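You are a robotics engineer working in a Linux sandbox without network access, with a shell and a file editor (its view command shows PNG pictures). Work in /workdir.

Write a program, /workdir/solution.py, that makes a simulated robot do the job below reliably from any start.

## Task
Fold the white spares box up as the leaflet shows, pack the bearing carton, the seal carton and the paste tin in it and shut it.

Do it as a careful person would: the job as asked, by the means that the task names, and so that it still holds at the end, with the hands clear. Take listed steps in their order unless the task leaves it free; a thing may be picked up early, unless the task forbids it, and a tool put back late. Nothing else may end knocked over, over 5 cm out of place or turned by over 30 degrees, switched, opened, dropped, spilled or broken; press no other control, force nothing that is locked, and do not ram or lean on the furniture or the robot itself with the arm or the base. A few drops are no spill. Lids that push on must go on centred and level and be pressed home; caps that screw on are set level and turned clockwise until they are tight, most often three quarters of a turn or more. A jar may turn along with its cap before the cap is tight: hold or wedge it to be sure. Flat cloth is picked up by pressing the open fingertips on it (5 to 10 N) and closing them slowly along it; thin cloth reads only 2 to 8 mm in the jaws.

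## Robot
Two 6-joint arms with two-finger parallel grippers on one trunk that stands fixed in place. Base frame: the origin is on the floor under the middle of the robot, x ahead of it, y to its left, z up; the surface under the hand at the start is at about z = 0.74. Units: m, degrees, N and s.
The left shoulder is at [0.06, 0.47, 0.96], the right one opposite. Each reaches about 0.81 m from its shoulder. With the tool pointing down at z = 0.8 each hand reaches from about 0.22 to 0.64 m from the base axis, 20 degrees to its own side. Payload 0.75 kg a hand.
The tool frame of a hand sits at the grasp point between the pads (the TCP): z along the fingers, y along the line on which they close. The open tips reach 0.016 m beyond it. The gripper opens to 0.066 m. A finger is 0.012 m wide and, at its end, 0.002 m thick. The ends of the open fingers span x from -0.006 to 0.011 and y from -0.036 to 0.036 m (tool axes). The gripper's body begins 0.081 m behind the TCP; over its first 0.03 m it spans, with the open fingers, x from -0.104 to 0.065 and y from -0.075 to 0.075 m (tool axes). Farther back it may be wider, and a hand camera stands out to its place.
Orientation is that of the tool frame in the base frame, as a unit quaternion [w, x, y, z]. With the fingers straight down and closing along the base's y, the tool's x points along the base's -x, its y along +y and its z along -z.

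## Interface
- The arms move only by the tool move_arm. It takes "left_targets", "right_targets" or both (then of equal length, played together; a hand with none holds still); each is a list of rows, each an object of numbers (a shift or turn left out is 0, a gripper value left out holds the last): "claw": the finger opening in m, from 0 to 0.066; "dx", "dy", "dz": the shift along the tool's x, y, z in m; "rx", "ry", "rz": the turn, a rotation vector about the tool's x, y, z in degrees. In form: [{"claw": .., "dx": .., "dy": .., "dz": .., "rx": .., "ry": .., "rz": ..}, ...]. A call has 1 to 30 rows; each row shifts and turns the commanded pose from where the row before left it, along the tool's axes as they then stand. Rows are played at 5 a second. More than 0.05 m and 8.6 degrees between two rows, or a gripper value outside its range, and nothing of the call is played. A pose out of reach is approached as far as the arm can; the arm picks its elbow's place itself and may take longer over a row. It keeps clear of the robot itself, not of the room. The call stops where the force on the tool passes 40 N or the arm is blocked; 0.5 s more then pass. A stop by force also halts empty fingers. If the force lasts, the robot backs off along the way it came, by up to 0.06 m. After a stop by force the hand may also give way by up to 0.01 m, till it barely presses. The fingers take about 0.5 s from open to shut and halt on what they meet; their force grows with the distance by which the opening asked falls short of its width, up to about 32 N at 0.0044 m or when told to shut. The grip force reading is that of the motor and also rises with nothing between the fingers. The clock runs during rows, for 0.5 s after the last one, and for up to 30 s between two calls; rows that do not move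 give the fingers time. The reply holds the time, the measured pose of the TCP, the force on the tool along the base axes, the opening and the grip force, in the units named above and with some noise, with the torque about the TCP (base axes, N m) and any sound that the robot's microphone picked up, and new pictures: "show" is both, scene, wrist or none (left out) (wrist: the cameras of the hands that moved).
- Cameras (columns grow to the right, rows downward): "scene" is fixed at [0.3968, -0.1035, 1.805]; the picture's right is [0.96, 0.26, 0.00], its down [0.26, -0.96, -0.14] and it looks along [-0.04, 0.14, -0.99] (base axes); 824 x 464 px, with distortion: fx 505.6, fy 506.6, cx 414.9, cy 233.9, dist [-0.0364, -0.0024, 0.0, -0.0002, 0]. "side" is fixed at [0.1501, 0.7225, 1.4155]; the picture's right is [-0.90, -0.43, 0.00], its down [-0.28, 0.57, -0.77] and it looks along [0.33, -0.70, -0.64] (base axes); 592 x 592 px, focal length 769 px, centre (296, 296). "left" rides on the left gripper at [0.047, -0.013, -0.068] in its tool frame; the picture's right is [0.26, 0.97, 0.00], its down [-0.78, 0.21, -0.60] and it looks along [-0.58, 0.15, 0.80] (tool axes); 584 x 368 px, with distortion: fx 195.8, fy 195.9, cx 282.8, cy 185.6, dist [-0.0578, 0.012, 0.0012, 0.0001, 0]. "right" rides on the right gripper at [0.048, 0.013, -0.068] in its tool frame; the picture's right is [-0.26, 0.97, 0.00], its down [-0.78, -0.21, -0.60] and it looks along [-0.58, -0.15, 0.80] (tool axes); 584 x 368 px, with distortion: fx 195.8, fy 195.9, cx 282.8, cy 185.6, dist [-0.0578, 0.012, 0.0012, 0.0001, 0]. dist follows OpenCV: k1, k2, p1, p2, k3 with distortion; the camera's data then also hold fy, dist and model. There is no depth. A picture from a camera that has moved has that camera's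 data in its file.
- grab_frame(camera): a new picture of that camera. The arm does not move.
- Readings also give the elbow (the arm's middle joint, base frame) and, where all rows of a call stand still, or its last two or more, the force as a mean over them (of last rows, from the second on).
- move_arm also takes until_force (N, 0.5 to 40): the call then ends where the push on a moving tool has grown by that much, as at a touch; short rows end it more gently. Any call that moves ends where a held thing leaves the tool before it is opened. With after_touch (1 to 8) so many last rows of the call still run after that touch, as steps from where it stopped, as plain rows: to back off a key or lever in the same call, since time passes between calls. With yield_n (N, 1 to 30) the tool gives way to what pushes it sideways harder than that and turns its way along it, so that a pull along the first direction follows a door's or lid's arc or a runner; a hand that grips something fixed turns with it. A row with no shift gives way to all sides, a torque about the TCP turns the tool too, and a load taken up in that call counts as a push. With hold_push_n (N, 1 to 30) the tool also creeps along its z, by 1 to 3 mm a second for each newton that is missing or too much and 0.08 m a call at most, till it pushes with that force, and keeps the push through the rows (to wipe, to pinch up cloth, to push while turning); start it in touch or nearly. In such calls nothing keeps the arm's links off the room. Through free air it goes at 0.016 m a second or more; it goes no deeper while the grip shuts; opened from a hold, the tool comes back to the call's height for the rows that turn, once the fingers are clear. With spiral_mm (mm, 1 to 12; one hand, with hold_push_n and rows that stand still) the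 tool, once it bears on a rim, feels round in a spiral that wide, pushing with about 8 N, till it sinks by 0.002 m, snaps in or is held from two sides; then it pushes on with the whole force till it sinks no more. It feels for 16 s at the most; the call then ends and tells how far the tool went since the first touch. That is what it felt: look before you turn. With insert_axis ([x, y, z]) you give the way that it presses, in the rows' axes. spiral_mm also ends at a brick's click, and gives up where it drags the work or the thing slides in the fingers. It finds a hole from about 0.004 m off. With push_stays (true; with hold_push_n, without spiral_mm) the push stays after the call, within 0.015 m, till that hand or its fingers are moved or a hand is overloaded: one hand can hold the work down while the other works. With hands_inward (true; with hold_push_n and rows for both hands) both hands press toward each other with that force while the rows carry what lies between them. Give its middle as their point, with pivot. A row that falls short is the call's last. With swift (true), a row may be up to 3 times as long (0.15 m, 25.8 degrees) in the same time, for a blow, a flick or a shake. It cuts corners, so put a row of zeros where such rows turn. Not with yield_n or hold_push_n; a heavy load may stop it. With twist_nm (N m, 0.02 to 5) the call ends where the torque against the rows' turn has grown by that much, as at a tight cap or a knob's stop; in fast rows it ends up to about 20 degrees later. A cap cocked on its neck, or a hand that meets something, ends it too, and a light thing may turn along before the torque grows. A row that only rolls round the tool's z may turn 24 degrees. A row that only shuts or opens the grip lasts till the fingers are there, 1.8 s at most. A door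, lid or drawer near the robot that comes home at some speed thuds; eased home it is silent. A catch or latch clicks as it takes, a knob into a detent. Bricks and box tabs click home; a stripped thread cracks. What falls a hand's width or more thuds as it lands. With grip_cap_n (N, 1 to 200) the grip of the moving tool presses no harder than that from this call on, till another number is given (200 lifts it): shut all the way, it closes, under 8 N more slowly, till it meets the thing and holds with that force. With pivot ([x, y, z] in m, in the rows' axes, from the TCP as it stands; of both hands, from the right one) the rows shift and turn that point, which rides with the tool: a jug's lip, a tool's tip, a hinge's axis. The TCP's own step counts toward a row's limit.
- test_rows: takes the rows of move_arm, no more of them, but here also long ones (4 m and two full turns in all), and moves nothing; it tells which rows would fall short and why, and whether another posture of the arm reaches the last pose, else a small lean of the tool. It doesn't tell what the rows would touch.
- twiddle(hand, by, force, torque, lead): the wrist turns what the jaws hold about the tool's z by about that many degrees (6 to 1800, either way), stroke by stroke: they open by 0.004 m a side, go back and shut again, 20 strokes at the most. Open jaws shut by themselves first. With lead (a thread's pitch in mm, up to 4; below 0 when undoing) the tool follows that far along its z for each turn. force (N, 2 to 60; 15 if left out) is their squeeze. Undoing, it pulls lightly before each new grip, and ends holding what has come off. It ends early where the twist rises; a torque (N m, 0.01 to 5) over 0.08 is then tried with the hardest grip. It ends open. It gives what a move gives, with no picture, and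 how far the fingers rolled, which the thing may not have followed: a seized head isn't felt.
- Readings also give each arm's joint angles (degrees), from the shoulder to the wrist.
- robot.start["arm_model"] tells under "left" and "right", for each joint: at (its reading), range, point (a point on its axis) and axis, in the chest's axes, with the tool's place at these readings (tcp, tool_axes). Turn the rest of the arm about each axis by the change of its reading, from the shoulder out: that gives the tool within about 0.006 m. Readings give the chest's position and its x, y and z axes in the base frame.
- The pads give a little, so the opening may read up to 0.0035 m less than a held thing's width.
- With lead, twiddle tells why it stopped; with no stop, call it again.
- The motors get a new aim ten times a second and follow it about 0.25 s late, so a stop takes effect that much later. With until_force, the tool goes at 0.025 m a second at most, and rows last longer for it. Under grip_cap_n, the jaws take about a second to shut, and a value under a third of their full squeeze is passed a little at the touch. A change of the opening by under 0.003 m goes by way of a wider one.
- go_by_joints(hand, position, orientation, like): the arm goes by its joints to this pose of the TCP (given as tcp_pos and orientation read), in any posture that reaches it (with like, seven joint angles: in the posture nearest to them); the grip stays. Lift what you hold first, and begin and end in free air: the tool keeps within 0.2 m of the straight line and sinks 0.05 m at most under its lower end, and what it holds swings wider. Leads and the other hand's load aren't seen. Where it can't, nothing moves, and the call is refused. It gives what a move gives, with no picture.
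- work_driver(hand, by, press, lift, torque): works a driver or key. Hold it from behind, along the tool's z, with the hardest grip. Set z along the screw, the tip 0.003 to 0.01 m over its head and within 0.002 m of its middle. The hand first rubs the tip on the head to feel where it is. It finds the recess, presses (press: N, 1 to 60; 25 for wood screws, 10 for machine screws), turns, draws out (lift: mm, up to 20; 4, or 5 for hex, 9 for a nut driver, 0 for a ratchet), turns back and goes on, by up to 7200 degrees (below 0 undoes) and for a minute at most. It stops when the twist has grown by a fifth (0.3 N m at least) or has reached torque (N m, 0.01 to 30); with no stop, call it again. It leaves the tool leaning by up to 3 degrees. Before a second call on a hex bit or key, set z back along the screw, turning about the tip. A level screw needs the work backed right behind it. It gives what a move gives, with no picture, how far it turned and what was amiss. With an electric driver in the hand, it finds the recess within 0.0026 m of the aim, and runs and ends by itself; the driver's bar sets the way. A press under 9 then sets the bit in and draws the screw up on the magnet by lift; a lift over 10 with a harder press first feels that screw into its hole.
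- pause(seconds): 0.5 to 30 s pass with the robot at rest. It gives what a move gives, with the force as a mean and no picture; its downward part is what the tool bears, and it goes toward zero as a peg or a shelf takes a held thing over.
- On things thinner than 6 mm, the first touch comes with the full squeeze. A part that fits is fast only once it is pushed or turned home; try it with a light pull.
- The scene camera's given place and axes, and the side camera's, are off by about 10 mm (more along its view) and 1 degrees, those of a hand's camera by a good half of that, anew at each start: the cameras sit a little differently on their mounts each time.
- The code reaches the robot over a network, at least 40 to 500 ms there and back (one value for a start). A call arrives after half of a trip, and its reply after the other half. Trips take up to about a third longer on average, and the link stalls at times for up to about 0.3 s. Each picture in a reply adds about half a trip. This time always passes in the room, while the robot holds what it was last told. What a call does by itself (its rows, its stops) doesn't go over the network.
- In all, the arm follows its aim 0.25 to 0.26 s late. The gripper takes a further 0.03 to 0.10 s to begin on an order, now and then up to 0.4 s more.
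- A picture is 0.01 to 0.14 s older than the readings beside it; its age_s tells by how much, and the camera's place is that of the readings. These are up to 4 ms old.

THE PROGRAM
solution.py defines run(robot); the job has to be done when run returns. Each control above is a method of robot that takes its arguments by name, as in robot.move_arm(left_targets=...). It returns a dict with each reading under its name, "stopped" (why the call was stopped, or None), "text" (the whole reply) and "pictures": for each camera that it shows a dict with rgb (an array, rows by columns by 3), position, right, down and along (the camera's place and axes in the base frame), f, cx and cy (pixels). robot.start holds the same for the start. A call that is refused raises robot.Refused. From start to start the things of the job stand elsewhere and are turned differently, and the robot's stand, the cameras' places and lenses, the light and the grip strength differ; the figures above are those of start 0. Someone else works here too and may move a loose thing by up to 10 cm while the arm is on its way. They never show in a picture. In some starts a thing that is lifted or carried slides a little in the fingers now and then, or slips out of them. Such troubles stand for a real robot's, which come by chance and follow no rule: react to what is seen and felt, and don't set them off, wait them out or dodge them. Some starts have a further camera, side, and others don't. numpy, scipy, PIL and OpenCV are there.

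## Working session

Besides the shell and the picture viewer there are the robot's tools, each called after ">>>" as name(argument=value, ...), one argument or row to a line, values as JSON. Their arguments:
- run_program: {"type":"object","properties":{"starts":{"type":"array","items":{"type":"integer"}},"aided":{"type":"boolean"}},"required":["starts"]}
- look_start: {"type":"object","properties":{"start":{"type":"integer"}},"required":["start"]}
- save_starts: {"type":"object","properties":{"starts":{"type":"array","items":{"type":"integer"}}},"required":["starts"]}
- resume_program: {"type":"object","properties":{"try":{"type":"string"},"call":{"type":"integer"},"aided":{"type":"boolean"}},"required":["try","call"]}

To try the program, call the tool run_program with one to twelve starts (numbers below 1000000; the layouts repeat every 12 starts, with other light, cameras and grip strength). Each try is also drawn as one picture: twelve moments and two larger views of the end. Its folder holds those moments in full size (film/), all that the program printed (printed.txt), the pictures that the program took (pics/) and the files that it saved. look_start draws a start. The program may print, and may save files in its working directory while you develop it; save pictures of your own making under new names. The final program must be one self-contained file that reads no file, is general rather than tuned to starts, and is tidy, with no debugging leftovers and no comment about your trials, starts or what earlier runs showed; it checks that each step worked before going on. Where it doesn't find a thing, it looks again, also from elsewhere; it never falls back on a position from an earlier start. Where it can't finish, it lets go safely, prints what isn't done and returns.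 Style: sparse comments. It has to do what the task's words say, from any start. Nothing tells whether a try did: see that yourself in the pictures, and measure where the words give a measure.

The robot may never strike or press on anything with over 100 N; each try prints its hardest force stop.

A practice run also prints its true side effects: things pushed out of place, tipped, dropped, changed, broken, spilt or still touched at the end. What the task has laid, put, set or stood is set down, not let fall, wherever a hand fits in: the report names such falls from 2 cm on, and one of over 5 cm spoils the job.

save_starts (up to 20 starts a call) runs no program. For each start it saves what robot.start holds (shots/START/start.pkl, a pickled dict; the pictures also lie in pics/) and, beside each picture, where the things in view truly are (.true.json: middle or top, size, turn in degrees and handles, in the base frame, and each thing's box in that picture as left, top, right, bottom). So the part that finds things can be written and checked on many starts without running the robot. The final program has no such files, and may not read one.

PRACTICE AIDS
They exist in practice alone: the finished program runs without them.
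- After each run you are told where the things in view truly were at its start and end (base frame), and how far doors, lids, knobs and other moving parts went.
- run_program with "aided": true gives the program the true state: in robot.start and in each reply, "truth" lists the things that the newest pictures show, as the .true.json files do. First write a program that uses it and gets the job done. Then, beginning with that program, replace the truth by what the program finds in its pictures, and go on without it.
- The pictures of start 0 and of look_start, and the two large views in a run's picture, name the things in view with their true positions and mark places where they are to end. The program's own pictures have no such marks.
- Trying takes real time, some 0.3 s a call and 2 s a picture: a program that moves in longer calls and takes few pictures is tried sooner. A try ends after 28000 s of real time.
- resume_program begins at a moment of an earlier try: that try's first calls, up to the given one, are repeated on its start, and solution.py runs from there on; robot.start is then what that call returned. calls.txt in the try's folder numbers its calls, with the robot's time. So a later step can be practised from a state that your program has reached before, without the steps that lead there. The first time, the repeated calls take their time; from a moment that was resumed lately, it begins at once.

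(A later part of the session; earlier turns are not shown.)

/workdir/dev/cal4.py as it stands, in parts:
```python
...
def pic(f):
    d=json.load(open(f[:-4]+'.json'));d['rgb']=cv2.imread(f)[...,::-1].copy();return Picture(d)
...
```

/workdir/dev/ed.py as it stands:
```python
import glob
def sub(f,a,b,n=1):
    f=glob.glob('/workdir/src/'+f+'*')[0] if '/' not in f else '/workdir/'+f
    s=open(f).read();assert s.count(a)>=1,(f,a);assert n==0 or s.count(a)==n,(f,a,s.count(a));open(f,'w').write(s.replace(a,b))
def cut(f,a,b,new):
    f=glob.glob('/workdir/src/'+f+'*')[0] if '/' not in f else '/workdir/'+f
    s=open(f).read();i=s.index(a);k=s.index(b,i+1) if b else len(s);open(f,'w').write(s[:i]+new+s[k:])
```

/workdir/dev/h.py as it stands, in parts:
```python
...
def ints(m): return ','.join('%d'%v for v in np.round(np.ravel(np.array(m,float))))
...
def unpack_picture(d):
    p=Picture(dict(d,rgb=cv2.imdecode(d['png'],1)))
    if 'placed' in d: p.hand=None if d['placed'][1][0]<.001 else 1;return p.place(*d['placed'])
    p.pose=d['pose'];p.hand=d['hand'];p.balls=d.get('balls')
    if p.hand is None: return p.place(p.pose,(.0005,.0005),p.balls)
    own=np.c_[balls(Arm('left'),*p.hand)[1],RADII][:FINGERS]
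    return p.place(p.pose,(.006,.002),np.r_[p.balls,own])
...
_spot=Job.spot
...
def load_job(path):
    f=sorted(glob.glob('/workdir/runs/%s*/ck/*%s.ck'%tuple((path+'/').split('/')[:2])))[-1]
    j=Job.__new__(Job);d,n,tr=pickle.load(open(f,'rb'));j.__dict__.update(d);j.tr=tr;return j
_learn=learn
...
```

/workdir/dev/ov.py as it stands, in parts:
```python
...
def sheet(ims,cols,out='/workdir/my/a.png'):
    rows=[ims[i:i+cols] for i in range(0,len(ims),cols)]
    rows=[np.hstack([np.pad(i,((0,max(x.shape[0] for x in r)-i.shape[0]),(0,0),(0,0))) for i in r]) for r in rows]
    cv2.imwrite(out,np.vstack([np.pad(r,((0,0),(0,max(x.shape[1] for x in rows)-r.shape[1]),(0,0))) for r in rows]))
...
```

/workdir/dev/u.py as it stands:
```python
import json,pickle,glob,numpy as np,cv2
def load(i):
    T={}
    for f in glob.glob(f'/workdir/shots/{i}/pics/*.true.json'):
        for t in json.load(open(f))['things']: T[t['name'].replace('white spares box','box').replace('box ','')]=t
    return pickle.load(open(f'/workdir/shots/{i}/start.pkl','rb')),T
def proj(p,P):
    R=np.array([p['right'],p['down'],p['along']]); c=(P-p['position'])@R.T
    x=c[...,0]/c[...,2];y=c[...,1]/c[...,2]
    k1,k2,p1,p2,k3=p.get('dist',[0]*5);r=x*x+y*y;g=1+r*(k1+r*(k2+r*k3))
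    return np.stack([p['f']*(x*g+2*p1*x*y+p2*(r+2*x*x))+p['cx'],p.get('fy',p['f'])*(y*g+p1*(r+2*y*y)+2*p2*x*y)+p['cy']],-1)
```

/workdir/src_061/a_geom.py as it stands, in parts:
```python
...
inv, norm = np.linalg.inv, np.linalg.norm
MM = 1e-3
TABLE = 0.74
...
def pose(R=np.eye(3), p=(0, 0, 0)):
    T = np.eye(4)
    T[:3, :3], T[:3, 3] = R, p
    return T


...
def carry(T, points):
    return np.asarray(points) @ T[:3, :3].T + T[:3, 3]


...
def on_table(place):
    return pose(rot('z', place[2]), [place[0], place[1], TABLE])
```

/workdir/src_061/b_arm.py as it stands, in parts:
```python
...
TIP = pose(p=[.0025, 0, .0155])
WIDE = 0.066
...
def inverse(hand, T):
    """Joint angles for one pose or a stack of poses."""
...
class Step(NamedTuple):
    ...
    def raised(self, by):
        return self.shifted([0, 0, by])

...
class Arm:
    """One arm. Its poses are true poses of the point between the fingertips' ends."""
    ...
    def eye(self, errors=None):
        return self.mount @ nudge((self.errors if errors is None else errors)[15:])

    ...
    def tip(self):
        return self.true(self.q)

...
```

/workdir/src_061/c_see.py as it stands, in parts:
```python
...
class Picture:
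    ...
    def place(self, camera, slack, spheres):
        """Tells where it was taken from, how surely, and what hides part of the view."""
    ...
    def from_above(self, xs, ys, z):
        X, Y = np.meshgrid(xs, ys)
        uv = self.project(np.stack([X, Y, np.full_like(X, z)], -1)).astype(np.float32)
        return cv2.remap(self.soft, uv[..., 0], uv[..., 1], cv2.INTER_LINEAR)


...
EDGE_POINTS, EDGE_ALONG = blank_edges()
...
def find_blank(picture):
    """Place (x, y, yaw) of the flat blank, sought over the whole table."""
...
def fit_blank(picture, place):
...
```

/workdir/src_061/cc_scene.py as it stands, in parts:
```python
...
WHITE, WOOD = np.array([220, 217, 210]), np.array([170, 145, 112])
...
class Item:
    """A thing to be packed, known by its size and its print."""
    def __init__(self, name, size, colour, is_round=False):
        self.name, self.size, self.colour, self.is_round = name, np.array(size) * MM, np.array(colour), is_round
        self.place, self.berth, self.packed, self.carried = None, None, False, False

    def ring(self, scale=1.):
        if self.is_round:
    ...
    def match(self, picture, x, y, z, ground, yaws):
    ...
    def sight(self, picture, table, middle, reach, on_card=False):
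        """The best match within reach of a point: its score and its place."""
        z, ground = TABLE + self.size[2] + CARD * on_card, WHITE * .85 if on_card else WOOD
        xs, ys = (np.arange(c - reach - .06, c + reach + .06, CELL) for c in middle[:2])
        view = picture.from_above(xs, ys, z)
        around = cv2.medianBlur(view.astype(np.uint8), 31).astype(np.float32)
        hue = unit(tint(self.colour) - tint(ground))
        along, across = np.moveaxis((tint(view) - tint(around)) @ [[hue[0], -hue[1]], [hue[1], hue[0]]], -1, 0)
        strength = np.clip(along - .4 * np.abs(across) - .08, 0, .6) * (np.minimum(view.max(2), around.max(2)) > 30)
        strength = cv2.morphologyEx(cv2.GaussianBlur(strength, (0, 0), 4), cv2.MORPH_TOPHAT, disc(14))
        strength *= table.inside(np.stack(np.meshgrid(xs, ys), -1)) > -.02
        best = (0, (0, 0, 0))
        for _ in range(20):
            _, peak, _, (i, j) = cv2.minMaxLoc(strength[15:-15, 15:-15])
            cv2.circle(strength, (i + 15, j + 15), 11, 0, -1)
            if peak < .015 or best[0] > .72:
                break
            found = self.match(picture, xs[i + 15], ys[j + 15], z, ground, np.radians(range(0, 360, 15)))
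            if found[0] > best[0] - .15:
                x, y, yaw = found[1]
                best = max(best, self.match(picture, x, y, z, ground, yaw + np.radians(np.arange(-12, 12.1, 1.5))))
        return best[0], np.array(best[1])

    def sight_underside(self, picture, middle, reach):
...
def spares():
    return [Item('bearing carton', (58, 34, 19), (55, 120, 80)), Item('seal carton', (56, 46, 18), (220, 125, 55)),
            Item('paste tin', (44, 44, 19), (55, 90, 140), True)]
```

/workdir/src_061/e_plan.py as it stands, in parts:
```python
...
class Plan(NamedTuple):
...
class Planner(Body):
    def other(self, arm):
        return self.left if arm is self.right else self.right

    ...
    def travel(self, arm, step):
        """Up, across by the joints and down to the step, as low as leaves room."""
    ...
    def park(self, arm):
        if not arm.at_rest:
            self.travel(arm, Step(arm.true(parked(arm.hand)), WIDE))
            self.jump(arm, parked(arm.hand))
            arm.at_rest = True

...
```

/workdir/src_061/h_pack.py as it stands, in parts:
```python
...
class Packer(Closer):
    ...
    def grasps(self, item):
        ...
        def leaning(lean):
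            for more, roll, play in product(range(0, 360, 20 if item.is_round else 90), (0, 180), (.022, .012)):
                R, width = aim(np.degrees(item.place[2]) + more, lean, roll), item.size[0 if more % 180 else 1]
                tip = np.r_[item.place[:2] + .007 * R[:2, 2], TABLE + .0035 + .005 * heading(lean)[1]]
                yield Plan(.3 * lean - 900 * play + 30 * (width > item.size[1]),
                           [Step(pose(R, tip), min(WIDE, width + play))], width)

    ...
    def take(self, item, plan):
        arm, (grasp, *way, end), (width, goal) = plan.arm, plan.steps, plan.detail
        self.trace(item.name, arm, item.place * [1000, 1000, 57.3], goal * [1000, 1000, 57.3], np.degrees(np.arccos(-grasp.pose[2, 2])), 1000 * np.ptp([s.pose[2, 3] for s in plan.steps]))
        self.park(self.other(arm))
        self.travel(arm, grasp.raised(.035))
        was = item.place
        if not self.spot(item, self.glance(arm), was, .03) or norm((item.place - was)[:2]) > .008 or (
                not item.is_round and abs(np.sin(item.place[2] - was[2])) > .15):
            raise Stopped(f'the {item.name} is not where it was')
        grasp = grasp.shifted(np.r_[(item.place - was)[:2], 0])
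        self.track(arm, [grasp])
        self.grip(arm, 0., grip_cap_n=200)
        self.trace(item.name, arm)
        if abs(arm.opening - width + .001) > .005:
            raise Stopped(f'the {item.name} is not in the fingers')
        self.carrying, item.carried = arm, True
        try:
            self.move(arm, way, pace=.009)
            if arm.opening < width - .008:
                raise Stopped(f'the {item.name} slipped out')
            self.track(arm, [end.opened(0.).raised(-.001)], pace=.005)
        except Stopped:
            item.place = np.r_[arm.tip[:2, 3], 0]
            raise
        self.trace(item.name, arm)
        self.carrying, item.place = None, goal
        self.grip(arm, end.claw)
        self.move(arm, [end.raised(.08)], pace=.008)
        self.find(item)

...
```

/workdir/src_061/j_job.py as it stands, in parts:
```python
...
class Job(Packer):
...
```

View /workdir/my/a.png

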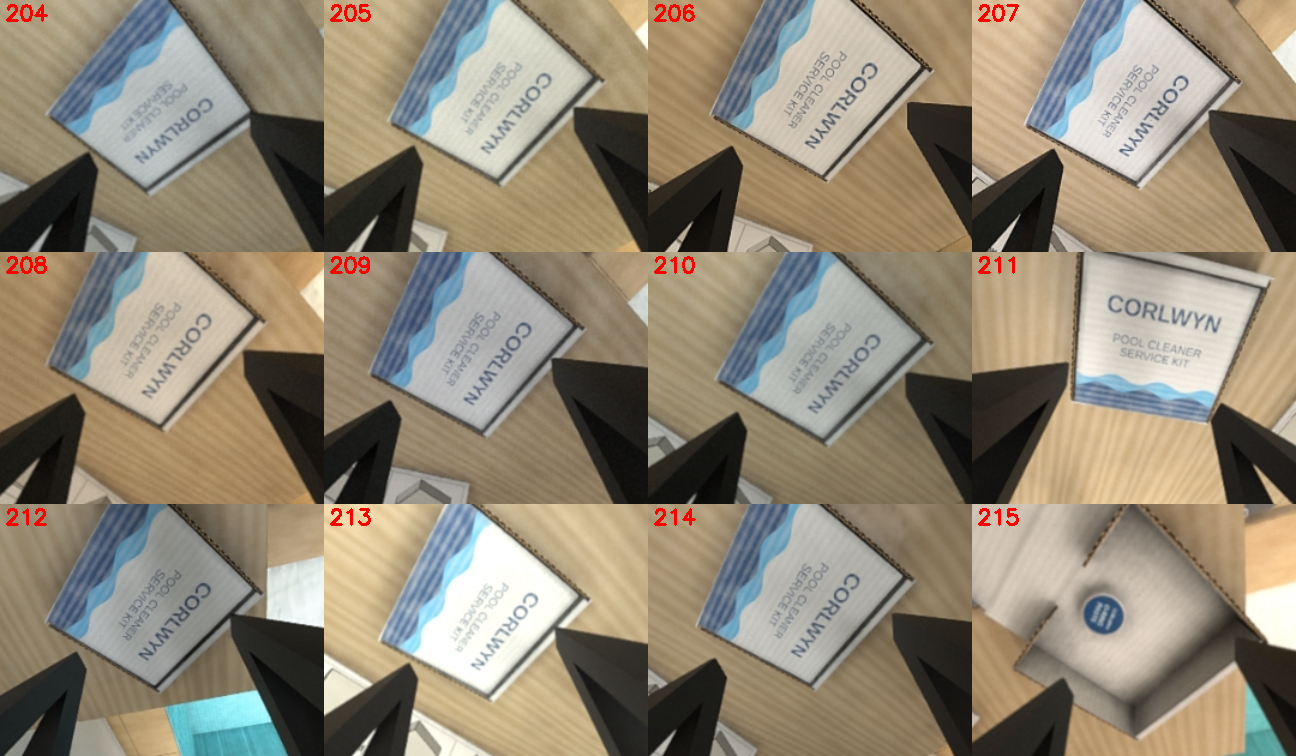

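View /workdir/runs/061_start215/film.png

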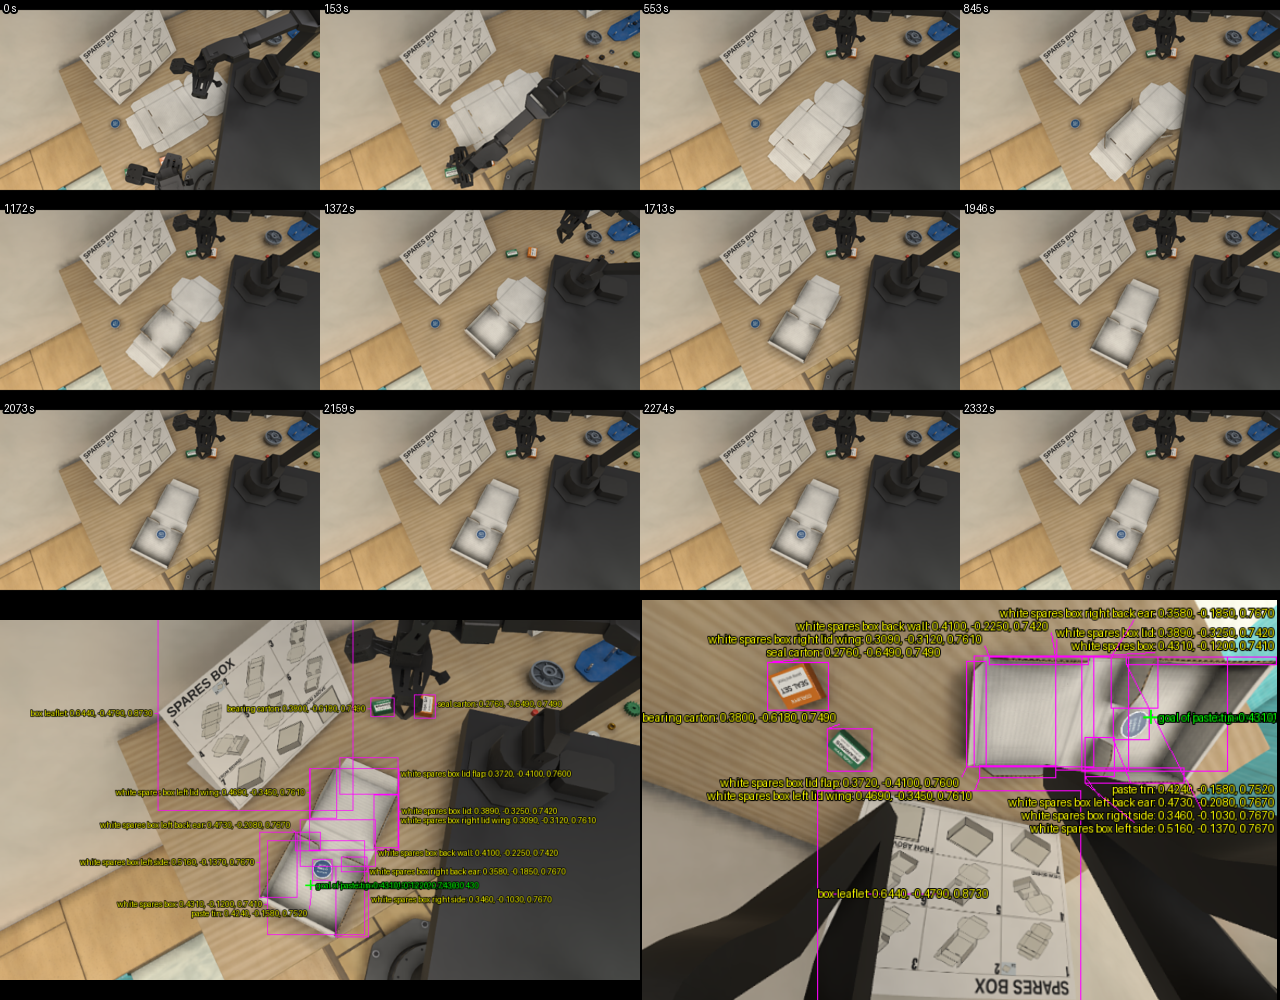

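```bash
cd /workdir && tail -190 runs/061_start215/calls.txt | cut -c1-110 | grep -v '^$' | awk 'NR%1==0' | tail -60; cat dev/ov.py | head -60; ls dev
```

```text
1028 2211.9 s grab_frame
1029 2215.3 s move_arm
1030 2216.6 s go_by_joints
1031 2217.0 s grab_frame
1032 2220.4 s move_arm
1033 2221.5 s move_arm
1034 2221.8 s grab_frame
1035 2227.4 s move_arm
1036 2229.1 s move_arm
1037 2230.2 s move_arm
1038 2230.5 s grab_frame
1039 2233.8 s move_arm
1040 2239.2 s move_arm
1041 2240.3 s move_arm
1042 2240.6 s grab_frame
1043 2244.0 s move_arm
1044 2245.1 s go_by_joints
1045 2245.4 s grab_frame
1046 2249.0 s move_arm
1047 2250.0 s move_arm
1048 2250.3 s grab_frame
1049 2256.1 s move_arm
1050 2257.8 s move_arm
1051 2258.8 s move_arm
1052 2259.2 s grab_frame
1053 2262.5 s move_arm
1054 2267.9 s move_arm
1055 2269.0 s move_arm
1056 2269.3 s grab_frame
1057 2272.8 s move_arm
1058 2273.8 s go_by_joints
1059 2274.1 s grab_frame
1060 2277.7 s move_arm
1061 2278.7 s move_arm
1062 2279.2 s grab_frame
1063 2284.8 s move_arm
1064 2286.4 s move_arm
1065 2287.5 s move_arm
1066 2287.8 s grab_frame
1067 2291.1 s move_arm
1068 2296.6 s move_arm
1069 2297.6 s move_arm
1070 2298.0 s grab_frame
1071 2301.4 s move_arm
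1072 2302.5 s go_by_joints
1073 2302.8 s grab_frame
1074 2306.2 s move_arm
1075 2307.3 s move_arm
1076 2307.6 s grab_frame
1077 2313.4 s move_arm
1078 2315.0 s move_arm
1079 2316.1 s move_arm
1080 2316.4 s grab_frame
1081 2319.7 s move_arm
1082 2325.2 s move_arm
1083 2326.2 s move_arm
1084 2326.6 s grab_frame
1085 2330.0 s move_arm
1086 2331.1 s go_by_joints
1087 2331.4 s grab_frame
"""overlay: ov.py rec... -> my/a.png"""
from h import *
def rec(name):
    f=sorted(glob.glob('/workdir/runs/%s*/rec/*%s_*.pk'%tuple(name.split('/'))))[0] if not name.endswith('.pk') else name
    r=pickle.load(open(f,'rb'));r['pictures']=[unpack_picture(p) for p in r['pictures']]
    d=os.path.dirname(os.path.dirname(os.path.abspath(f)));table=pickle.load(open(sorted(glob.glob(d+'/ck/*.ck'))[0],'rb'))[0]['table']
    for p in r['pictures']: p.tell_card(table,r['place'])
    if r['kind']=='loc': r['part']='lid' if 'lid' in r['parts'] else (*r['parts'],'floor')[0]
    return r
def draw(p,states,k=2,crop=True):
    im=cv2.resize(p.rgb[...,::-1],None,fx=k,fy=k,interpolation=cv2.INTER_CUBIC);U=[]
    for (place,angles),col in zip(states,[(0,0,255),(0,200,0),(255,0,0)]):
        F=folded(place,angles)
        for n,(*_,o) in PANELS.items():
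            o=np.c_[np.array(o)*MM,np.full(len(o),CARD)]
            for a,b in zip(o,np.roll(o,1,0)):
                uv=p.project(carry(F[n],np.linspace(a,b,int(norm(a-b)/.006)+2)));U.append(uv)
                if not os.environ.get('RAW'):
                    for u in uv: cv2.circle(im,tuple(np.int32(((u+.5)*k-.5)*8).tolist()),6,col,-1,cv2.LINE_AA,3)
    if p.hand is None and crop:
        c=np.concatenate(U);c=((c.min(0)+c.max(0))/2*k).astype(int);w,h=int(90*k),int(140*k)
        im=np.pad(im,((h,h),(w,w),(0,0)))[c[1]:c[1]+2*h,c[0]:c[0]+2*w]
    return im
def sheet(ims,cols,out='/workdir/my/a.png'):
    rows=[ims[i:i+cols] for i in range(0,len(ims),cols)]
    rows=[np.hstack([np.pad(i,((0,max(x.shape[0] for x in r)-i.shape[0]),(0,0),(0,0))) for i in r]) for r in rows]
    cv2.imwrite(out,np.vstack([np.pad(r,((0,0),(0,max(x.shape[1] for x in rows)-r.shape[1]),(0,0))) for r in rows]))
if __name__=='__main__':
    ims=[];k=float(os.environ.get('K',1.5))
    for n in sys.argv[1:]:
        r=rec(n);ims+=[draw(p,[(r['true_place'],r['true_angles'])],k*(1.31 if p.hand is None else 1)) for p in r['pictures']]
    sheet(ims,int(os.environ.get('C',2)))
__pycache__
a
build.py
cal.py
cal2.py
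cal3.py
cal4.py
cal5.py
dry.py
dryall
ed.py
end.py
ev.py
feas.py
ff.py
fing.py
fr.py
fr2.py
gv.py
h.py
hist.py
hm.py
index.txt
it.py
it2.py
jt.py
k.py
kin.py
l
leaf.py
lf.py
m
mc.py
mont.py
mount.pkl
mv.py
ov.py
pk.py
py
recal.py
rect.py
rf.py
rt.py
sc.py
solution_054.py
solution_061.py
spots.py
sv.py
t1.py
tb.py
tipv.py
tm.py
top.py
u.py
un.py
why.py
wrap.py
x.py
y.py
```

```bash
cd /workdir && cat dev/h.py | head -150; cat dev/recal.py; dev/py - <<'EOF'
from ov import *
d='/workdir/runs/061_start215/pics/'
print(sorted(int(os.path.basename(f).split('_')[0]) for f in glob.glob(d+'*.png'))[-50:])
ims=[cv2.imread(d+'%d_right.png'%n) for n in (1062,1066,1076,1080)]
sheet(ims,2,'/workdir/my/s215.png')
EOF
```

```text
"""dev harness: loads src, counts calls, checkpoints, records pictures with truth"""
import glob,pickle,os,time,sys,traceback
os.environ.setdefault('OMP_NUM_THREADS','1');os.environ.setdefault('OPENBLAS_NUM_THREADS','1')
for _f in sorted(glob.glob(os.environ.get('SRC','/workdir/src')+'/*.py')): exec(compile(open(_f).read(),_f,'exec'))
cv2.setNumThreads(1)
np.set_printoptions(precision=1,suppress=True,linewidth=170)
LIVE=os.path.basename(os.path.dirname(os.getcwd()))=='runs'
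if LIVE: OUT=sys.stdout;sys.stdout=open('log.txt','w',buffering=1)
OPT=dict(cheat=True,full=False,until=9)
class Spy:
    def __init__(s,r): s.r=r;s.start=r.start;s.Refused=r.Refused;s.n=0;s.truth={};s.t=0;s.fresh=set();s.bad=0;s.keep=False
    def __getattr__(s,k):
        f=getattr(s.r,k)
        def g(**a):
            s.n+=1;r=f(**a);s.t=r.get('t',s.t)
            if r.get('truth') and not s.keep: s.fresh=set()
            for t in r.get('truth') or []:
                n=t['name'].replace('white spares box','box').replace('box ','');s.truth[n]=t;s.fresh.add(n)
            for l in r['text'].split('\n'):
                if not l.startswith(('t:','left_','right_','chest','taken','stops so')) and 'allow a turn' not in l: print('\n   [%d] %s'%(s.n,l[:160].replace('; the commanded pose is now the measured one','')))
            s.bad+='out of reach' in r['text']
            assert s.bad<12
            return r
        return g
NAMES={'right side':'side-','left side':'side+','right front ear':'front ear-','left front ear':'front ear+','right back ear':'back ear-','left back ear':'back ear+','front wall':'front','wall top':'top','inner wall':'inner','back wall':'back','lid':'lid','right lid wing':'wing-','left lid wing':'wing+','lid flap':'tuck'}
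SHORT=dict(zip(NAMES.values(),'Sn Sf Efn Eff Ebn Ebf F T I B L Wn Wf K'.split()))
def raw_place(job):
    T=job.robot.truth;b=T['box'];x0=np.r_[b['centre'][:2],np.radians(b['yaw']%360-180)]
    ks=[k for k in('right side','left side','front wall','back wall') if k in job.robot.fresh]
    P=[crease(NAMES[k])[:3,3] for k in ks];Q=[T[k]['pivot'] for k in ks]
    if 'box' in job.robot.fresh or len(ks)<2: P.append([0,0,0]);Q.append(b['centre'])
    P,Q=np.array(P),np.array(Q)
    return least_squares(lambda x:np.r_[(carry(on_table(x),P)-Q)[:,:2].ravel(),(x[2]-x0[2])*.06],x0).x
def true_state(job):
    if 'box' not in job.robot.truth or 'off' not in job.__dict__: return None,None
    B=job.off@on_table(raw_place(job))
    return np.r_[B[:2,3],np.arctan2(B[1,0],B[0,0])],{v:job.robot.truth[k]['now'] for k,v in NAMES.items() if k in job.robot.truth}
def angles_text(A,was={},by=1.5): return ' '.join('%s%.0f'%(v,A[k]) for k,v in SHORT.items() if k in A and abs(A[k]-was.get(k,0))>by)
def ints(m): return ','.join('%d'%v for v in np.round(np.ravel(np.array(m,float))))
def _trace(j,name,arm,*more,full=False):
    if j.rehearsing: return
    if name=='gap':
        if more[0]<.003: print('!GAP%s%d'%(arm.hand[0],more[0]*1e3),end=' ')
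        return
    if arm is None:
        text,score,*place=more;s=''
        if place:
            s=ints(place[0]*[1e3,1e3,57.3]);t=j.robot.truth.get(text)
            if t and 'off' in j.__dict__: s+=' err '+ints(np.r_[(place[0][:2]-carry(j.off,t['centre'])[:2])*1e3,0 if 'tin' in text else (np.degrees(place[0][2])-t['yaw']+90)%180-90])
        print(('\n%d '%j.robot.n if name!='cal' else '')+'%s %.2f %s;'%(text,score,s),end=' ');return
    if more: print('\n%d'%j.robot.n,name,arm.hand[0].upper(),*[ints(m) for m in more],end=': ');j.seen=dict(j.angles);return
    e=on_table(j.place)[:3,:3].T@(arm.tip-arm.step.pose)[:3,3]*1e3
    if full and OPT['full']: j.look('side' if 'side' in j.cameras else 'scene')
    place,A=true_state(j);s=''
    if A is not None:
        if full: s=angles_text(A,j.seen,2)+(' b'+ints((place-j.place)*[1e3,1e3,57.3]) if norm((place-j.place)*[1,1,.1])>.004 else '');j.seen=A
        elif name in A: s='%.0f'%(A[name]+(A.get('top',0) if name=='inner' else 0))
    print('%s o%.0f e%s F%.0f |'%(s,arm.opening*1e3,ints(e),norm(arm.force)),end=' ')
Job.trace=_trace
_note=Job.note
def note(j,r): j.reply=r;return _note(j,r)
Job.note=note
_pinit=Picture.__init__
def pinit(s,data): _pinit(s,data);s.data={k:v for k,v in data.items() if k!='rgb'}
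Picture.__init__=pinit
_place=Picture.place
def pplace(s,*a): s.placed=a;return _place(s,*a)
Picture.place=pplace
def pack_picture(p): return dict(p.data,png=cv2.imencode('.png',p.rgb,[cv2.IMWRITE_PNG_COMPRESSION,1])[1],placed=p.__dict__.get('placed',(p.pose,(.0005,.0005),[])))
def unpack_picture(d):
    p=Picture(dict(d,rgb=cv2.imdecode(d['png'],1)))
    if 'placed' in d: p.hand=None if d['placed'][1][0]<.001 else 1;return p.place(*d['placed'])
    p.pose=d['pose'];p.hand=d['hand'];p.balls=d.get('balls')
    if p.hand is None: return p.place(p.pose,(.0005,.0005),p.balls)
    own=np.c_[balls(Arm('left'),*p.hand)[1],RADII][:FINGERS]
    return p.place(p.pose,(.006,.002),np.r_[p.balls,own])
def record(j,kind,pictures,parts):
    place,A=true_state(j)
    if LIVE:
        os.makedirs('rec',exist_ok=True)
        pickle.dump(dict(kind=kind,pictures=[pack_picture(p) for p in pictures],parts=parts,place=j.place,angles=dict(j.angles),true_place=place,true_angles=A,
            tilt=j.robot.truth.get('box',{}).get('tilt'),items=j.items,phase=j.phase),open('rec/%04d_%s.pk'%(j.robot.n,kind),'wb'))
    return place,A
_measure,_stayed,_locate,_anchor=Job.measure,Job.stayed,Job.locate,Job.anchor
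def _m(j,pictures,part):
    parts=(part,)
    place,A=record(j,'loc',pictures,parts);p0,A0=j.place,dict(j.angles);r=1,99
    if OPT['cheat'] is True: j.place,j.angles=place,A
    else: r=_measure(j,pictures,part)
    print('=>',ints(j.place*[1e3,1e3,57.3]),angles_text(j.angles,A0,2.5),'%.2f/%d'%r,end=' ')
    if place is not None and OPT['cheat'] is not True:
        d=(j.place-place)*[1e3,1e3,57.3];fresh=[v for k,v in NAMES.items() if k in j.robot.fresh and v!='top']
        e={n:bend(j.angles,n)-bend(A,n) for n in fresh};t=' '.join('%s%.0f'%(SHORT[n],bend(A,n)) for n in fresh if abs(e[n])>(3.5 if n in parts else 6))
        if np.abs(d).max()>2.5 or t: print('  !!TRUE',ints(d),t,end=' ')
        if OPT['cheat']=='rescue' and (np.abs(d).max()>8 or any(abs(e.get(n,0))>15 for n in parts[:1])): print('RESCUED',end=' ');j.place,j.angles=place,A
    if j.robot.truth.get('box',{}).get('tilt'): print('TILT',j.robot.truth['box']['tilt'],end=' ')
    return r
def stayed(j,picture):
    place,A=record(j,'peek',[picture],())
    true=place is None or norm((place-j.place)*[1,1,.15])<.005
    if OPT['cheat'] is True: return true
    r=_stayed(j,picture)
    if r!=true and place is not None: print('!!PEEK',r,ints((place-j.place)*[1e3,1e3,57.3]),end=' ')
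    return r
_spot=Job.spot
def spot(j,item,picture,middle,reach):
    if reach<.5: record(j,'item',[picture],(item.name,middle,reach))
    return _spot(j,item,picture,middle,reach)
Job.spot=spot
def locate(j,*a,**k): j.robot.fresh=set();j.robot.keep=True;_locate(j,*a,**k);j.robot.keep=False;save(j)
def anchor(j):
    _anchor(j)
    if 'box' in j.robot.truth: j.look('scene');j.off=on_table(j.place)@inv(on_table(raw_place(j)))
Job.measure,Job.stayed,Job.locate,Job.anchor=_m,stayed,locate,anchor
def key(r): return '%.2f_%s'%(r['t'],'_'.join('%.4f'%v for v in list(r['left_tcp_pos'])+list(r['right_tcp_pos'])))
def save(j):
    if not LIVE: return
    os.makedirs('ck',exist_ok=True);f=os.path.abspath('ck/%04d.ck'%j.robot.n)
    pickle.dump(({k:v for k,v in j.__dict__.items() if k not in('robot','reply')},j.robot.n,j.robot.truth),open(f,'wb'))
    print(key(j.reply),f,file=open('/workdir/dev/index.txt','a'));print('(ck %d)'%j.robot.n,end=' ')
PHASES='survey fold_sides fold_ears fold_front fold_lid pack_all close'.split()
def begin(robot):
    j=Job(Spy(robot));j.phase=0;j.cameras=list(robot.start.get('pictures') or [])
    if robot.start['t']>1:
        num=lambda k:np.array(k.split('_'),float)*[.003,1,1,1,1,1,1];me='_'+os.getcwd().split('_')[-1]+'/'
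        f=min((norm(num(k)-num(key(robot.start))),f) for k,f in map(str.split,open('/workdir/dev/index.txt')) if me in f and OPT.get('run','') in f)[1]
        d,j.robot.n,j.robot.truth=pickle.load(open(f,'rb'));j.__dict__.update(d);j.note(robot.start);print('resumed',f)
        j.robot.fresh=set(j.robot.truth)
        for i in j.items: i.__dict__.setdefault("carried",False)
    return j
def inject(j,plan):
    """own fault injection: plan = {method: {nth call: shift of the believed place | share of the way at which to let go}}"""
    for fn,at in plan.items():
        def wrap_(fn=fn,at=at,old=getattr(Job,fn),n=[0]):
            def g(j,*a,**k):
                if j.rehearsing: return old(j,*a,**k)
                n[0]+=1
                if n[0] in at and fn!='ferry': print('\n!INJECT',fn,at[n[0]]);j.place=j.place+np.array(at[n[0]])*[1e-3,1e-3,.01745]
                elif n[0] in at:
                    def move(arm,steps,**o):
                        del j.move;c=int(len(steps)*at[n[0]]);j.move(arm,steps[:c],**o);print('\n!INJECT drop',ints(arm.tip[:3,3]*1e3))
                        j.grip(arm,WIDE);j.grip(arm,0.);raise Stopped('injected')
                    j.move=move
                return old(j,*a,**k)
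            setattr(Job,fn,g)
        wrap_()
def main(robot,**opt):
    OPT.update(opt);j=begin(robot);t0=time.time()
    if LIVE: inject(j,OPT.get('faults',{}).get(int(os.getcwd().split('start')[-1]),{}))
    try:
"""replay the first calibration from stored pictures"""
from cal4 import pic
import h
from h import *
sb=h.steps_between;last=[]
def spy(a,b,r,d):
    last.append((norm((a-b)[:3,3])*1e3,np.degrees(norm(turn_of(a[:3,:3].T@b[:3,:3])))));return sb(a,b,r,d)
h.steps_between=spy
for d in sorted(sum((glob.glob('/workdir/runs/'+r) for r in sys.argv[1:]),[])):
    ck=os.path.basename(sorted(glob.glob(d+'/ck/*.ck'))[0])[:4];j=load_job(os.path.basename(d)+'/'+ck);B=on_table(j.place)
    for old in j.arms:
        if not old.ready: continue
        a=Arm(old.hand);a.mount=old.mount;a.opening=WIDE;V=[];F=[];o=[]
        fs=[f for f in sorted(glob.glob(d+'/pics/0??_%s.png'%a.hand)) if 12<int(os.path.basename(f)[:3])<int(ck)-11][:7]
        for f in fs:
            p=pic(f);a.q=inverse(a.hand,p.given@inv(a.mount)@inv(TIP));T=a.tip@a.eye();h._learn(a,p,carry(B,EDGE_POINTS),EDGE_ALONG@B[:3,:3].T,V,F)
            spy(T,old.true(a.q)@old.eye(),1,1);o.append(last[-1])
        print(d[-2:]+a.hand[0],'%d/%d'%(len(V),len(fs)),ints(o[0]),ints(np.max(o[1:],0)),'%.1f'%(norm((a.tip-old.true(a.q))[:3,3])*1e3),end=' | ',flush=True)
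[949, 952, 956, 972, 975, 978, 981, 985, 989, 992, 995, 999, 1003, 1006, 1009, 1013, 1017, 1020, 1023, 1027, 1031, 1034, 1037, 1041, 1045, 1048, 1051, 1055, 1059, 1062, 1065, 1069, 1073, 1076, 1079, 1083, 1087, 1090, 1093, 1097, 1101, 1104, 1107, 1111, 1115, 1118, 1121, 1125, 1129, 1132][ WARN:0@0.441] global loadsave.cpp:275 findDecoder imread_('/workdir/runs/061_start215/pics/1062_right.png'): can't open/read file: check file path/integrity
[ WARN:0@0.441] global loadsave.cpp:275 findDecoder imread_('/workdir/runs/061_start215/pics/1066_right.png'): can't open/read file: check file path/integrity
[ WARN:0@0.441] global loadsave.cpp:275 findDecoder imread_('/workdir/runs/061_start215/pics/1076_right.png'): can't open/read file: check file path/integrity
[ WARN:0@0.441] global loadsave.cpp:275 findDecoder imread_('/workdir/runs/061_start215/pics/1080_right.png'): can't open/read file: check file path/integrity
Traceback (most recent call last):
  File "<stdin>", line 5, in <module>
  File "/workdir/dev/ov.py", line 26, in sheet
    rows=[np.hstack([np.pad(i,((0,max(x.shape[0] for x in r)-i.shape[0]),(0,0),(0,0))) for i in r]) for r in rows]
                                  ~~~^^^^^^^^^^^^^^^^^^^^^^^
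  File "/workdir/dev/ov.py", line 26, in <genexpr>
    rows=[np.hstack([np.pad(i,((0,max(x.shape[0] for x in r)-i.shape[0]),(0,0),(0,0))) for i in r]) for r in rows]
                                      ^^^^^^^
AttributeError: 'NoneType' object has no attribute 'shape'
```

```bash
cd /workdir && sed -n 150,200p dev/h.py; cat dev/cal4.py | head -20; dev/py - <<'EOF'
from ov import *
d='/workdir/runs/061_start215/pics/'
ims=[cv2.imread(d+'%d_right.png'%n) for n in (1104,1107,1118,1121)]
sheet(ims,2,'/workdir/my/s215.png')
EOF
```

```text
    try:
        for j.phase in range(j.phase,min(len(PHASES),OPT['until']+1)):
            print('\n## %s t=%d'%(PHASES[j.phase],j.robot.t),end=' ');getattr(j,PHASES[j.phase])()
            if j.phase==0: j.phase=1;j.look('scene');save(j)
        end='DONE'
    except (Failed,robot.Refused) as e: end='FAILED %s: %s'%(PHASES[j.phase],e);j.leave()
    except Exception as e: traceback.print_exc(file=sys.stdout);end='CRASH %r'%e
    A=true_state(j)[1]
    end+=' n=%d t=%d real=%d cpu=%d %s'%(j.robot.n,j.robot.t,time.time()-t0,time.process_time(),angles_text(A or j.angles))
    print('\n'+end)
    if LIVE: print(end,file=OUT)
    return j
def load_job(path):
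    f=sorted(glob.glob('/workdir/runs/%s*/ck/*%s.ck'%tuple((path+'/').split('/')[:2])))[-1]
    j=Job.__new__(Job);d,n,tr=pickle.load(open(f,'rb'));j.__dict__.update(d);j.tr=tr;return j
_learn=learn
def learn(arm,picture,points,along,views,fv):
    before=arm.tip;n=len(views);_learn(arm,picture,points,along,views,fv)
    off=norm((before-arm.step.pose)[:3,3])
    if OPT.get('cal') or off>.02: print('\n  !VIEW' if off>.02 else '\n  view',arm.hand,'plan',ints(arm.step.pose[:3,3]*1e3),'at',ints(before[:3,3]*1e3),'now',ints(arm.tip[:3,3]*1e3),'q',ints(np.degrees(arm.q)),'cmd',ints(np.degrees(inverse(arm.hand,arm.command))),n,len(views),end=' ')
"""offline calibration on the pictures of a run"""
from h import *
import json
from u import load
def pic(f):
    d=json.load(open(f[:-4]+'.json'));d['rgb']=cv2.imread(f)[...,::-1].copy();return Picture(d)
def setup(d):
    i=int(d.split('start')[1]);fs=sorted(glob.glob(d+'/pics/*.png'));s,_=load(0)
    p=pic(d+'/pics/003_scene.png');place=find_blank(p);place=fit_blank(p,place)
    for hand in SIDE:
        arm=Arm(hand);p0=Picture(s['pictures'][hand]);arm.read(s);arm.mount=inv(forward(hand,arm.q)@TIP)@p0.given
        if os.path.exists('/workdir/shots/%d'%i):
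            s1,_=load(i);arm.read(s1);arm.mount=inv(forward(hand,arm.q)@TIP)@Picture(s1['pictures'][hand]).given
        ps=[pic(f) for f in fs if f.endswith(hand+'.png') and 0<int(os.path.basename(f).split('_')[0])<95]
        yield arm,place,[(p,inverse(hand,p.given@inv(arm.mount)@inv(TIP))) for p in ps]
def draw(p,pts,cam,col,im):
    for u in p.project(pts,cam):
        if p.shows(u): cv2.circle(im,tuple(np.int32(u*8)),8,col,-1,shift=3)
if __name__=='__main__':
    ims=[][ WARN:0@0.413] global loadsave.cpp:275 findDecoder imread_('/workdir/runs/061_start215/pics/1104_right.png'): can't open/read file: check file path/integrity
[ WARN:0@0.426] global loadsave.cpp:275 findDecoder imread_('/workdir/runs/061_start215/pics/1118_right.png'): can't open/read file: check file path/integrity
Traceback (most recent call last):
  File "<stdin>", line 4, in <module>
  File "/workdir/dev/ov.py", line 26, in sheet
    rows=[np.hstack([np.pad(i,((0,max(x.shape[0] for x in r)-i.shape[0]),(0,0),(0,0))) for i in r]) for r in rows]
                                  ~~~^^^^^^^^^^^^^^^^^^^^^^^
  File "/workdir/dev/ov.py", line 26, in <genexpr>
    rows=[np.hstack([np.pad(i,((0,max(x.shape[0] for x in r)-i.shape[0]),(0,0),(0,0))) for i in r]) for r in rows]
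                                      ^^^^^^^
AttributeError: 'NoneType' object has no attribute 'shape'
```

```bash
cd /workdir && ls runs/061_start215/pics | grep '^11..*png' | tr '\n' ' '; ls runs/061_start215/pics | grep '^[01].._.*png' | tr '\n' ' '; dev/py - <<'EOF'
from ov import *
d='/workdir/runs/061_start215/pics/'
ims=[cv2.imread(d+'%d_right.png'%n) for n in (1107,1111,1121,1125)]
sheet(ims,2,'/workdir/my/s215.png')
EOF
```

```text
1101_right.png 1104_scene.png 1107_right.png 1111_right.png 1115_right.png 1118_scene.png 1121_right.png 1125_right.png 1129_right.png 112_scene.png 1132_scene.png 115_right.png 000_left.png 000_right.png 000_scene.png 000_side.png 005_scene.png 006_left.png 010_scene.png 011_right.png 013_scene.png 017_right.png 022_right.png 028_right.png 034_right.png 041_right.png 047_right.png 053_right.png 059_scene.png 064_scene.png 065_left.png 069_scene.png 070_right.png 072_scene.png 076_right.png 082_right.png 105_right.png 108_right.png 112_scene.png 115_right.png 120_right.png 124_right.png 128_scene.png 131_right.png 136_right.png 154_right.png 158_right.png 161_scene.png 165_right.png 180_right.png 183_scene.png 187_right.png 
```

View /workdir/my/s215.png

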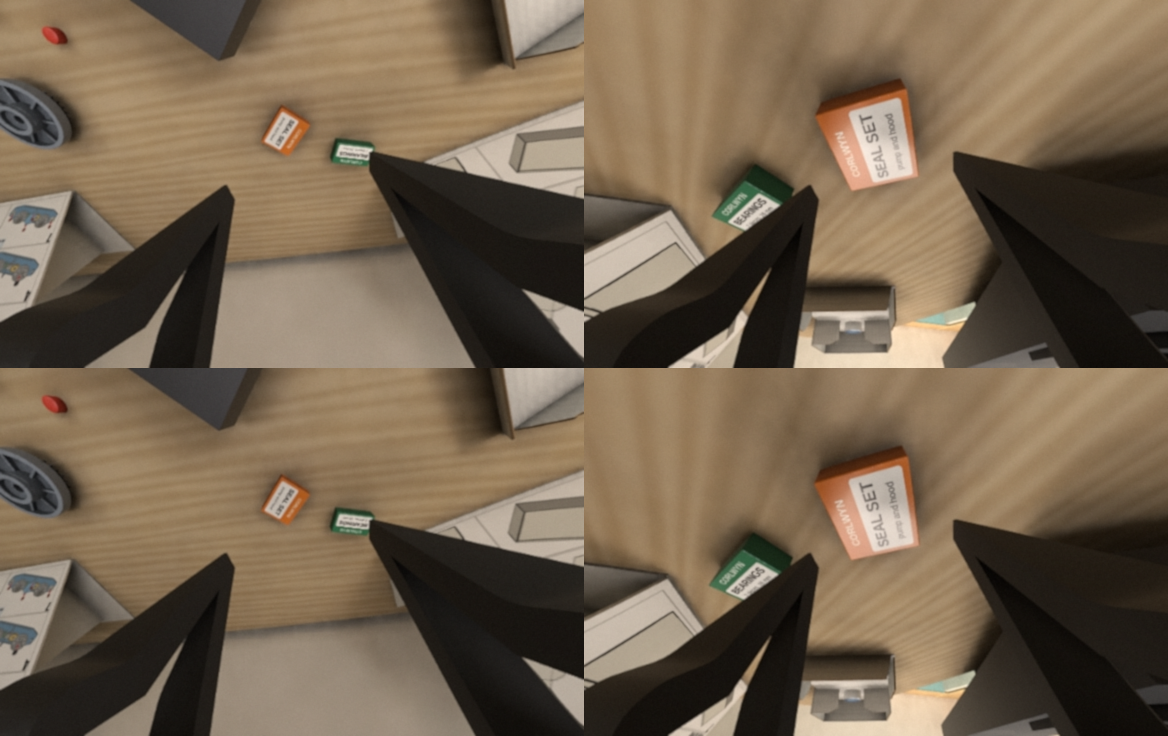

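```bash
cd /workdir && cat > dev/r215.py <<'EOF'
from cal4 import pic
import h
from h import *
d='/workdir/runs/061_start215/pics/'
ref=load_job('060_start167')
p=pic(d+'013_scene.png');place=fit_blank(p,fit_blank(p,find_blank(p)));print(ints(place*[1e3,1e3,57.3]));B=on_table(place)
a=Arm('right');a.mount=ref.right.mount;a.opening=WIDE;V=[];F=[]
for n in (17,22,28,34,41,47,53):
    p=pic(d+'%03d_right.png'%n);a.q=inverse(a.hand,p.given@inv(a.mount)@inv(TIP));h._learn(a,p,carry(B,EDGE_POINTS),EDGE_ALONG@B[:3,:3].T,V,F);print(len(V),ints(np.degrees(a.q)))
print(np.degrees(a.errors[:9]),a.errors[9:15]*1e3)
class T:
    def inside(s,p): return np.ones(np.shape(p)[:-1])
seal=spares()[1]
for n in (985,989,999,1003,1013,1017,1107,1111,1121,1125):
    try: p=pic(d+'%03d_right.png'%n)
    except Exception: continue
    a.q=inverse(a.hand,p.given@inv(a.mount)@inv(TIP));p.place(a.tip@a.eye(),(.006,.002),[])
    s,pl=seal.sight(p,T(),np.array([.276,-.649,0]),.06);print(n,'%.2f'%s,ints(pl*[1e3,1e3,57.3]),'q',ints(np.degrees(a.q)),'tip',ints(a.tip[:3,3]*1e3))
EOF
dev/py dev/r215.py
```

```text
405,-270,-44
1 20,-14,141,0,42,49
2 1,-1,151,-35,22,42
3 21,-1,150,39,28,38
4 42,48,74,-3,17,130
4 30,53,64,-4,22,-28
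5 1,10,136,47,25,-154
5 38,9,138,-4,27,-37
[-0.2  0.1  0.2  2.4  1.  -0.3  0.2 -0.4 -0.2] [-3.  -7.5 -0.8  0.1  0.  -0.6]
985 0.58 274,-656,192 q -44,11,133,6,39,-143 tip 265,-653,782
989 0.00 0,0,0 q 47,24,84,-2,71,2 tip 371,-149,903
999 0.58 273,-657,183 q -43,12,133,6,39,-143 tip 268,-653,782
1003 0.00 0,0,0 q 47,23,85,-3,71,3 tip 369,-148,904
1013 0.58 274,-657,188 q -44,11,133,6,39,-143 tip 266,-653,783
1017 0.00 0,0,0 q 47,23,85,-2,70,2 tip 371,-149,902
1107 0.92 267,-652,273 q -35,-22,132,-3,69,5 tip 239,-605,942
1111 0.58 274,-657,188 q -44,11,133,6,39,-143 tip 266,-653,783
1121 0.92 267,-652,273 q -35,-22,132,-3,68,5 tip 238,-604,941
1125 0.58 274,-657,188 q -43,12,133,6,39,-143 tip 267,-652,781
```

```bash
cd /workdir && cat >> dev/r215.py <<'EOF'
ims=[]
near=np.arange(-39.5,40)*1.5*MM
for dz in (-.006,-.003,0,.003,.006,.009):
    z=TABLE+.018+dz
    print(dz,[('%.2f'%s,ints(np.array(pl)*[1e3,1e3,57.3])) for s,pl in (seal.match(p,.272,-.655,z,WOOD,np.radians(np.arange(y-12,y+12.1,1.5))) for y in (273,183,93,3))])
    ims.append(cv2.resize(p.from_above(.272+near,-.655+near,z)[...,::-1],None,fx=3,fy=3))
from ov import sheet
sheet(ims,6,'/workdir/my/s215b.png')
_m=Item.match
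def m(s,*a):
    r=_m(s,*a);print('   match at',ints(np.array(a[1:3])*1e3),len(a[-1]),'%.2f'%r[0],ints(np.array(r[1])*[1e3,1e3,57.3]));return r
Item.match=m
print(seal.sight(p,T(),np.array([.267,-.652,0]),.03))
EOF
dev/py dev/r215.py | tail -22
```

```text
5 1,10,136,47,25,-154
5 38,9,138,-4,27,-37
[-0.2  0.1  0.2  2.4  1.  -0.3  0.2 -0.4 -0.2] [-3.  -7.5 -0.8  0.1  0.  -0.6]
985 0.58 274,-656,192 q -44,11,133,6,39,-143 tip 265,-653,782
989 0.00 0,0,0 q 47,24,84,-2,71,2 tip 371,-149,903
999 0.58 273,-657,183 q -43,12,133,6,39,-143 tip 268,-653,782
1003 0.00 0,0,0 q 47,23,85,-3,71,3 tip 369,-148,904
1013 0.58 274,-657,188 q -44,11,133,6,39,-143 tip 266,-653,783
1017 0.00 0,0,0 q 47,23,85,-2,70,2 tip 371,-149,902
1107 0.92 267,-652,273 q -35,-22,132,-3,69,5 tip 239,-605,942
1111 0.58 274,-657,188 q -44,11,133,6,39,-143 tip 266,-653,783
1121 0.92 267,-652,273 q -35,-22,132,-3,68,5 tip 238,-604,941
1125 0.58 274,-657,188 q -43,12,133,6,39,-143 tip 267,-652,781
-0.006 [('0.76', '269,-649,275'), ('0.61', '272,-655,188'), ('0.63', '257,-649,95'), ('0.50', '272,-652,12')]
-0.003 [('0.77', '269,-651,275'), ('0.60', '274,-655,192'), ('0.64', '257,-651,95'), ('0.48', '272,-652,15')]
0 [('0.77', '269,-652,275'), ('0.59', '274,-657,188'), ('0.63', '257,-652,95'), ('0.47', '272,-654,15')]
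0.003 [('0.76', '269,-652,275'), ('0.58', '274,-657,192'), ('0.62', '259,-654,95'), ('0.46', '274,-654,15')]
0.006 [('0.73', '269,-654,275'), ('0.57', '271,-658,177'), ('0.60', '259,-655,95'), ('0.46', '274,-655,15')]
0.009 [('0.71', '269,-655,275'), ('0.55', '271,-660,173'), ('0.59', '262,-655,98'), ('0.46', '274,-655,15')]
   match at 269,-682 24 0.46 275,-664,195
   match at 275,-664 17 0.58 274,-656,188
(0.5799645185470581, array([ 0.3, -0.7,  3.3]))[ WARN:0@6.511] global loadsave.cpp:1063 imwrite_ Unsupported depth image for selected encoder is fallbacked to CV_8U.
```

```bash
cd /workdir && cat > dev/it3.py <<'EOF'
"""re-run Job.spot on recorded item pictures -> pickle"""
from ov import *
import h,copy
out={}
for run in sys.argv[2:]:
  for d in sorted(glob.glob('/workdir/runs/%s_*'%run)):
    if not glob.glob(d+'/ck/*.ck'): continue
    j=load_job(os.path.basename(d));j.rehearsing=True
    for f in sorted(glob.glob(d+'/rec/*_item.pk')):
        r=pickle.load(open(f,'rb'));p=unpack_picture(r['pictures'][0]);name,middle,reach=r['parts']
        it=[i for i in r['items'] if i.name==name][0];j.place=r['place'];sc=[]
        j.trace=lambda *a:sc.append(a[3])
        ok=h._spot(j,it,p,middle,reach);out[f[14:]]=(name,reach,ok,sc,it.place)
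pickle.dump(out,open(sys.argv[1],'wb'));print(len(out))
EOF
dev/py - <<'EOF'
from ed import *
sub('cc_','''        best = (0, (0, 0, 0))
        for _ in range(20):
            _, peak, _, (i, j) = cv2.minMaxLoc(strength[15:-15, 15:-15])
            cv2.circle(strength, (i + 15, j + 15), 11, 0, -1)
            if peak < .015 or best[0] > .72:
                break
            found = self.match(picture, xs[i + 15], ys[j + 15], z, ground, np.radians(range(0, 360, 15)))
            if found[0] > best[0] - .15:
                x, y, yaw = found[1]
                best = max(best, self.match(picture, x, y, z, ground, yaw + np.radians(np.arange(-12, 12.1, 1.5))))
        return best[0], np.array(best[1])
''','''        best, (x, y) = (0, (0, 0, 0)), middle[:2]
        for _ in range(20):
            found = self.match(picture, x, y, z, ground, np.radians(range(0, 360, 15)))
            if found[0] > .3 and np.hypot(found[1][0] - x, found[1][1] - y) > .012:
                found = self.match(picture, *found[1][:2], z, ground, np.radians(range(0, 360, 15)))
            if found[0] > best[0] - .15:
                x, y, yaw = found[1]
                best = max(best, self.match(picture, x, y, z, ground, yaw + np.radians(np.arange(-12, 12.1, 1.5))))
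            _, peak, _, (i, j) = cv2.minMaxLoc(strength[15:-15, 15:-15])
            cv2.circle(strength, (i + 15, j + 15), 11, 0, -1)
            if peak < .015 or best[0] > .72:
                break
            x, y = xs[i + 15], ys[j + 15]
        return best[0], np.array(best[1])
''')
sub('cc_','''        self.place, self.berth, self.packed, self.carried = None, None, False, False
''','''        self.place, self.berth, self.packed, self.carried = None, None, False, False
        self.failed_grasps = []
''')
sub('h_p','''                yield Plan(.3 * lean - 900 * play + 30 * (width > item.size[1]),
''','''                failures = sum(norm(R - earlier) < .7 for earlier in item.failed_grasps)
                yield Plan(.3 * lean - 900 * play + 30 * (width > item.size[1]) + 8 * failures,
''')
sub('h_p','''        self.park(self.other(arm))
        self.travel(arm, grasp.raised(.035))
''','''        item.failed_grasps.append(grasp.pose[:3, :3])
        self.park(self.other(arm))
        self.travel(arm, grasp.raised(.035))
''')
sub('h_p','''        self.carrying, item.place = None, goal
''','''        self.carrying, item.place, item.failed_grasps = None, goal, []
''')
EOF
sed -i 's/failed_grasps/grasps_tried/g' src/*.py
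(SRC=/workdir/src_061 timeout 560 dev/py dev/it3.py /tmp/old.pk 060 057 > /tmp/o1 2>&1 &  timeout 560 dev/py dev/it3.py /tmp/new.pk 060 057 > /tmp/o2 2>&1; wait); cat /tmp/o1 /tmp/o2
```

```text
384
384
```

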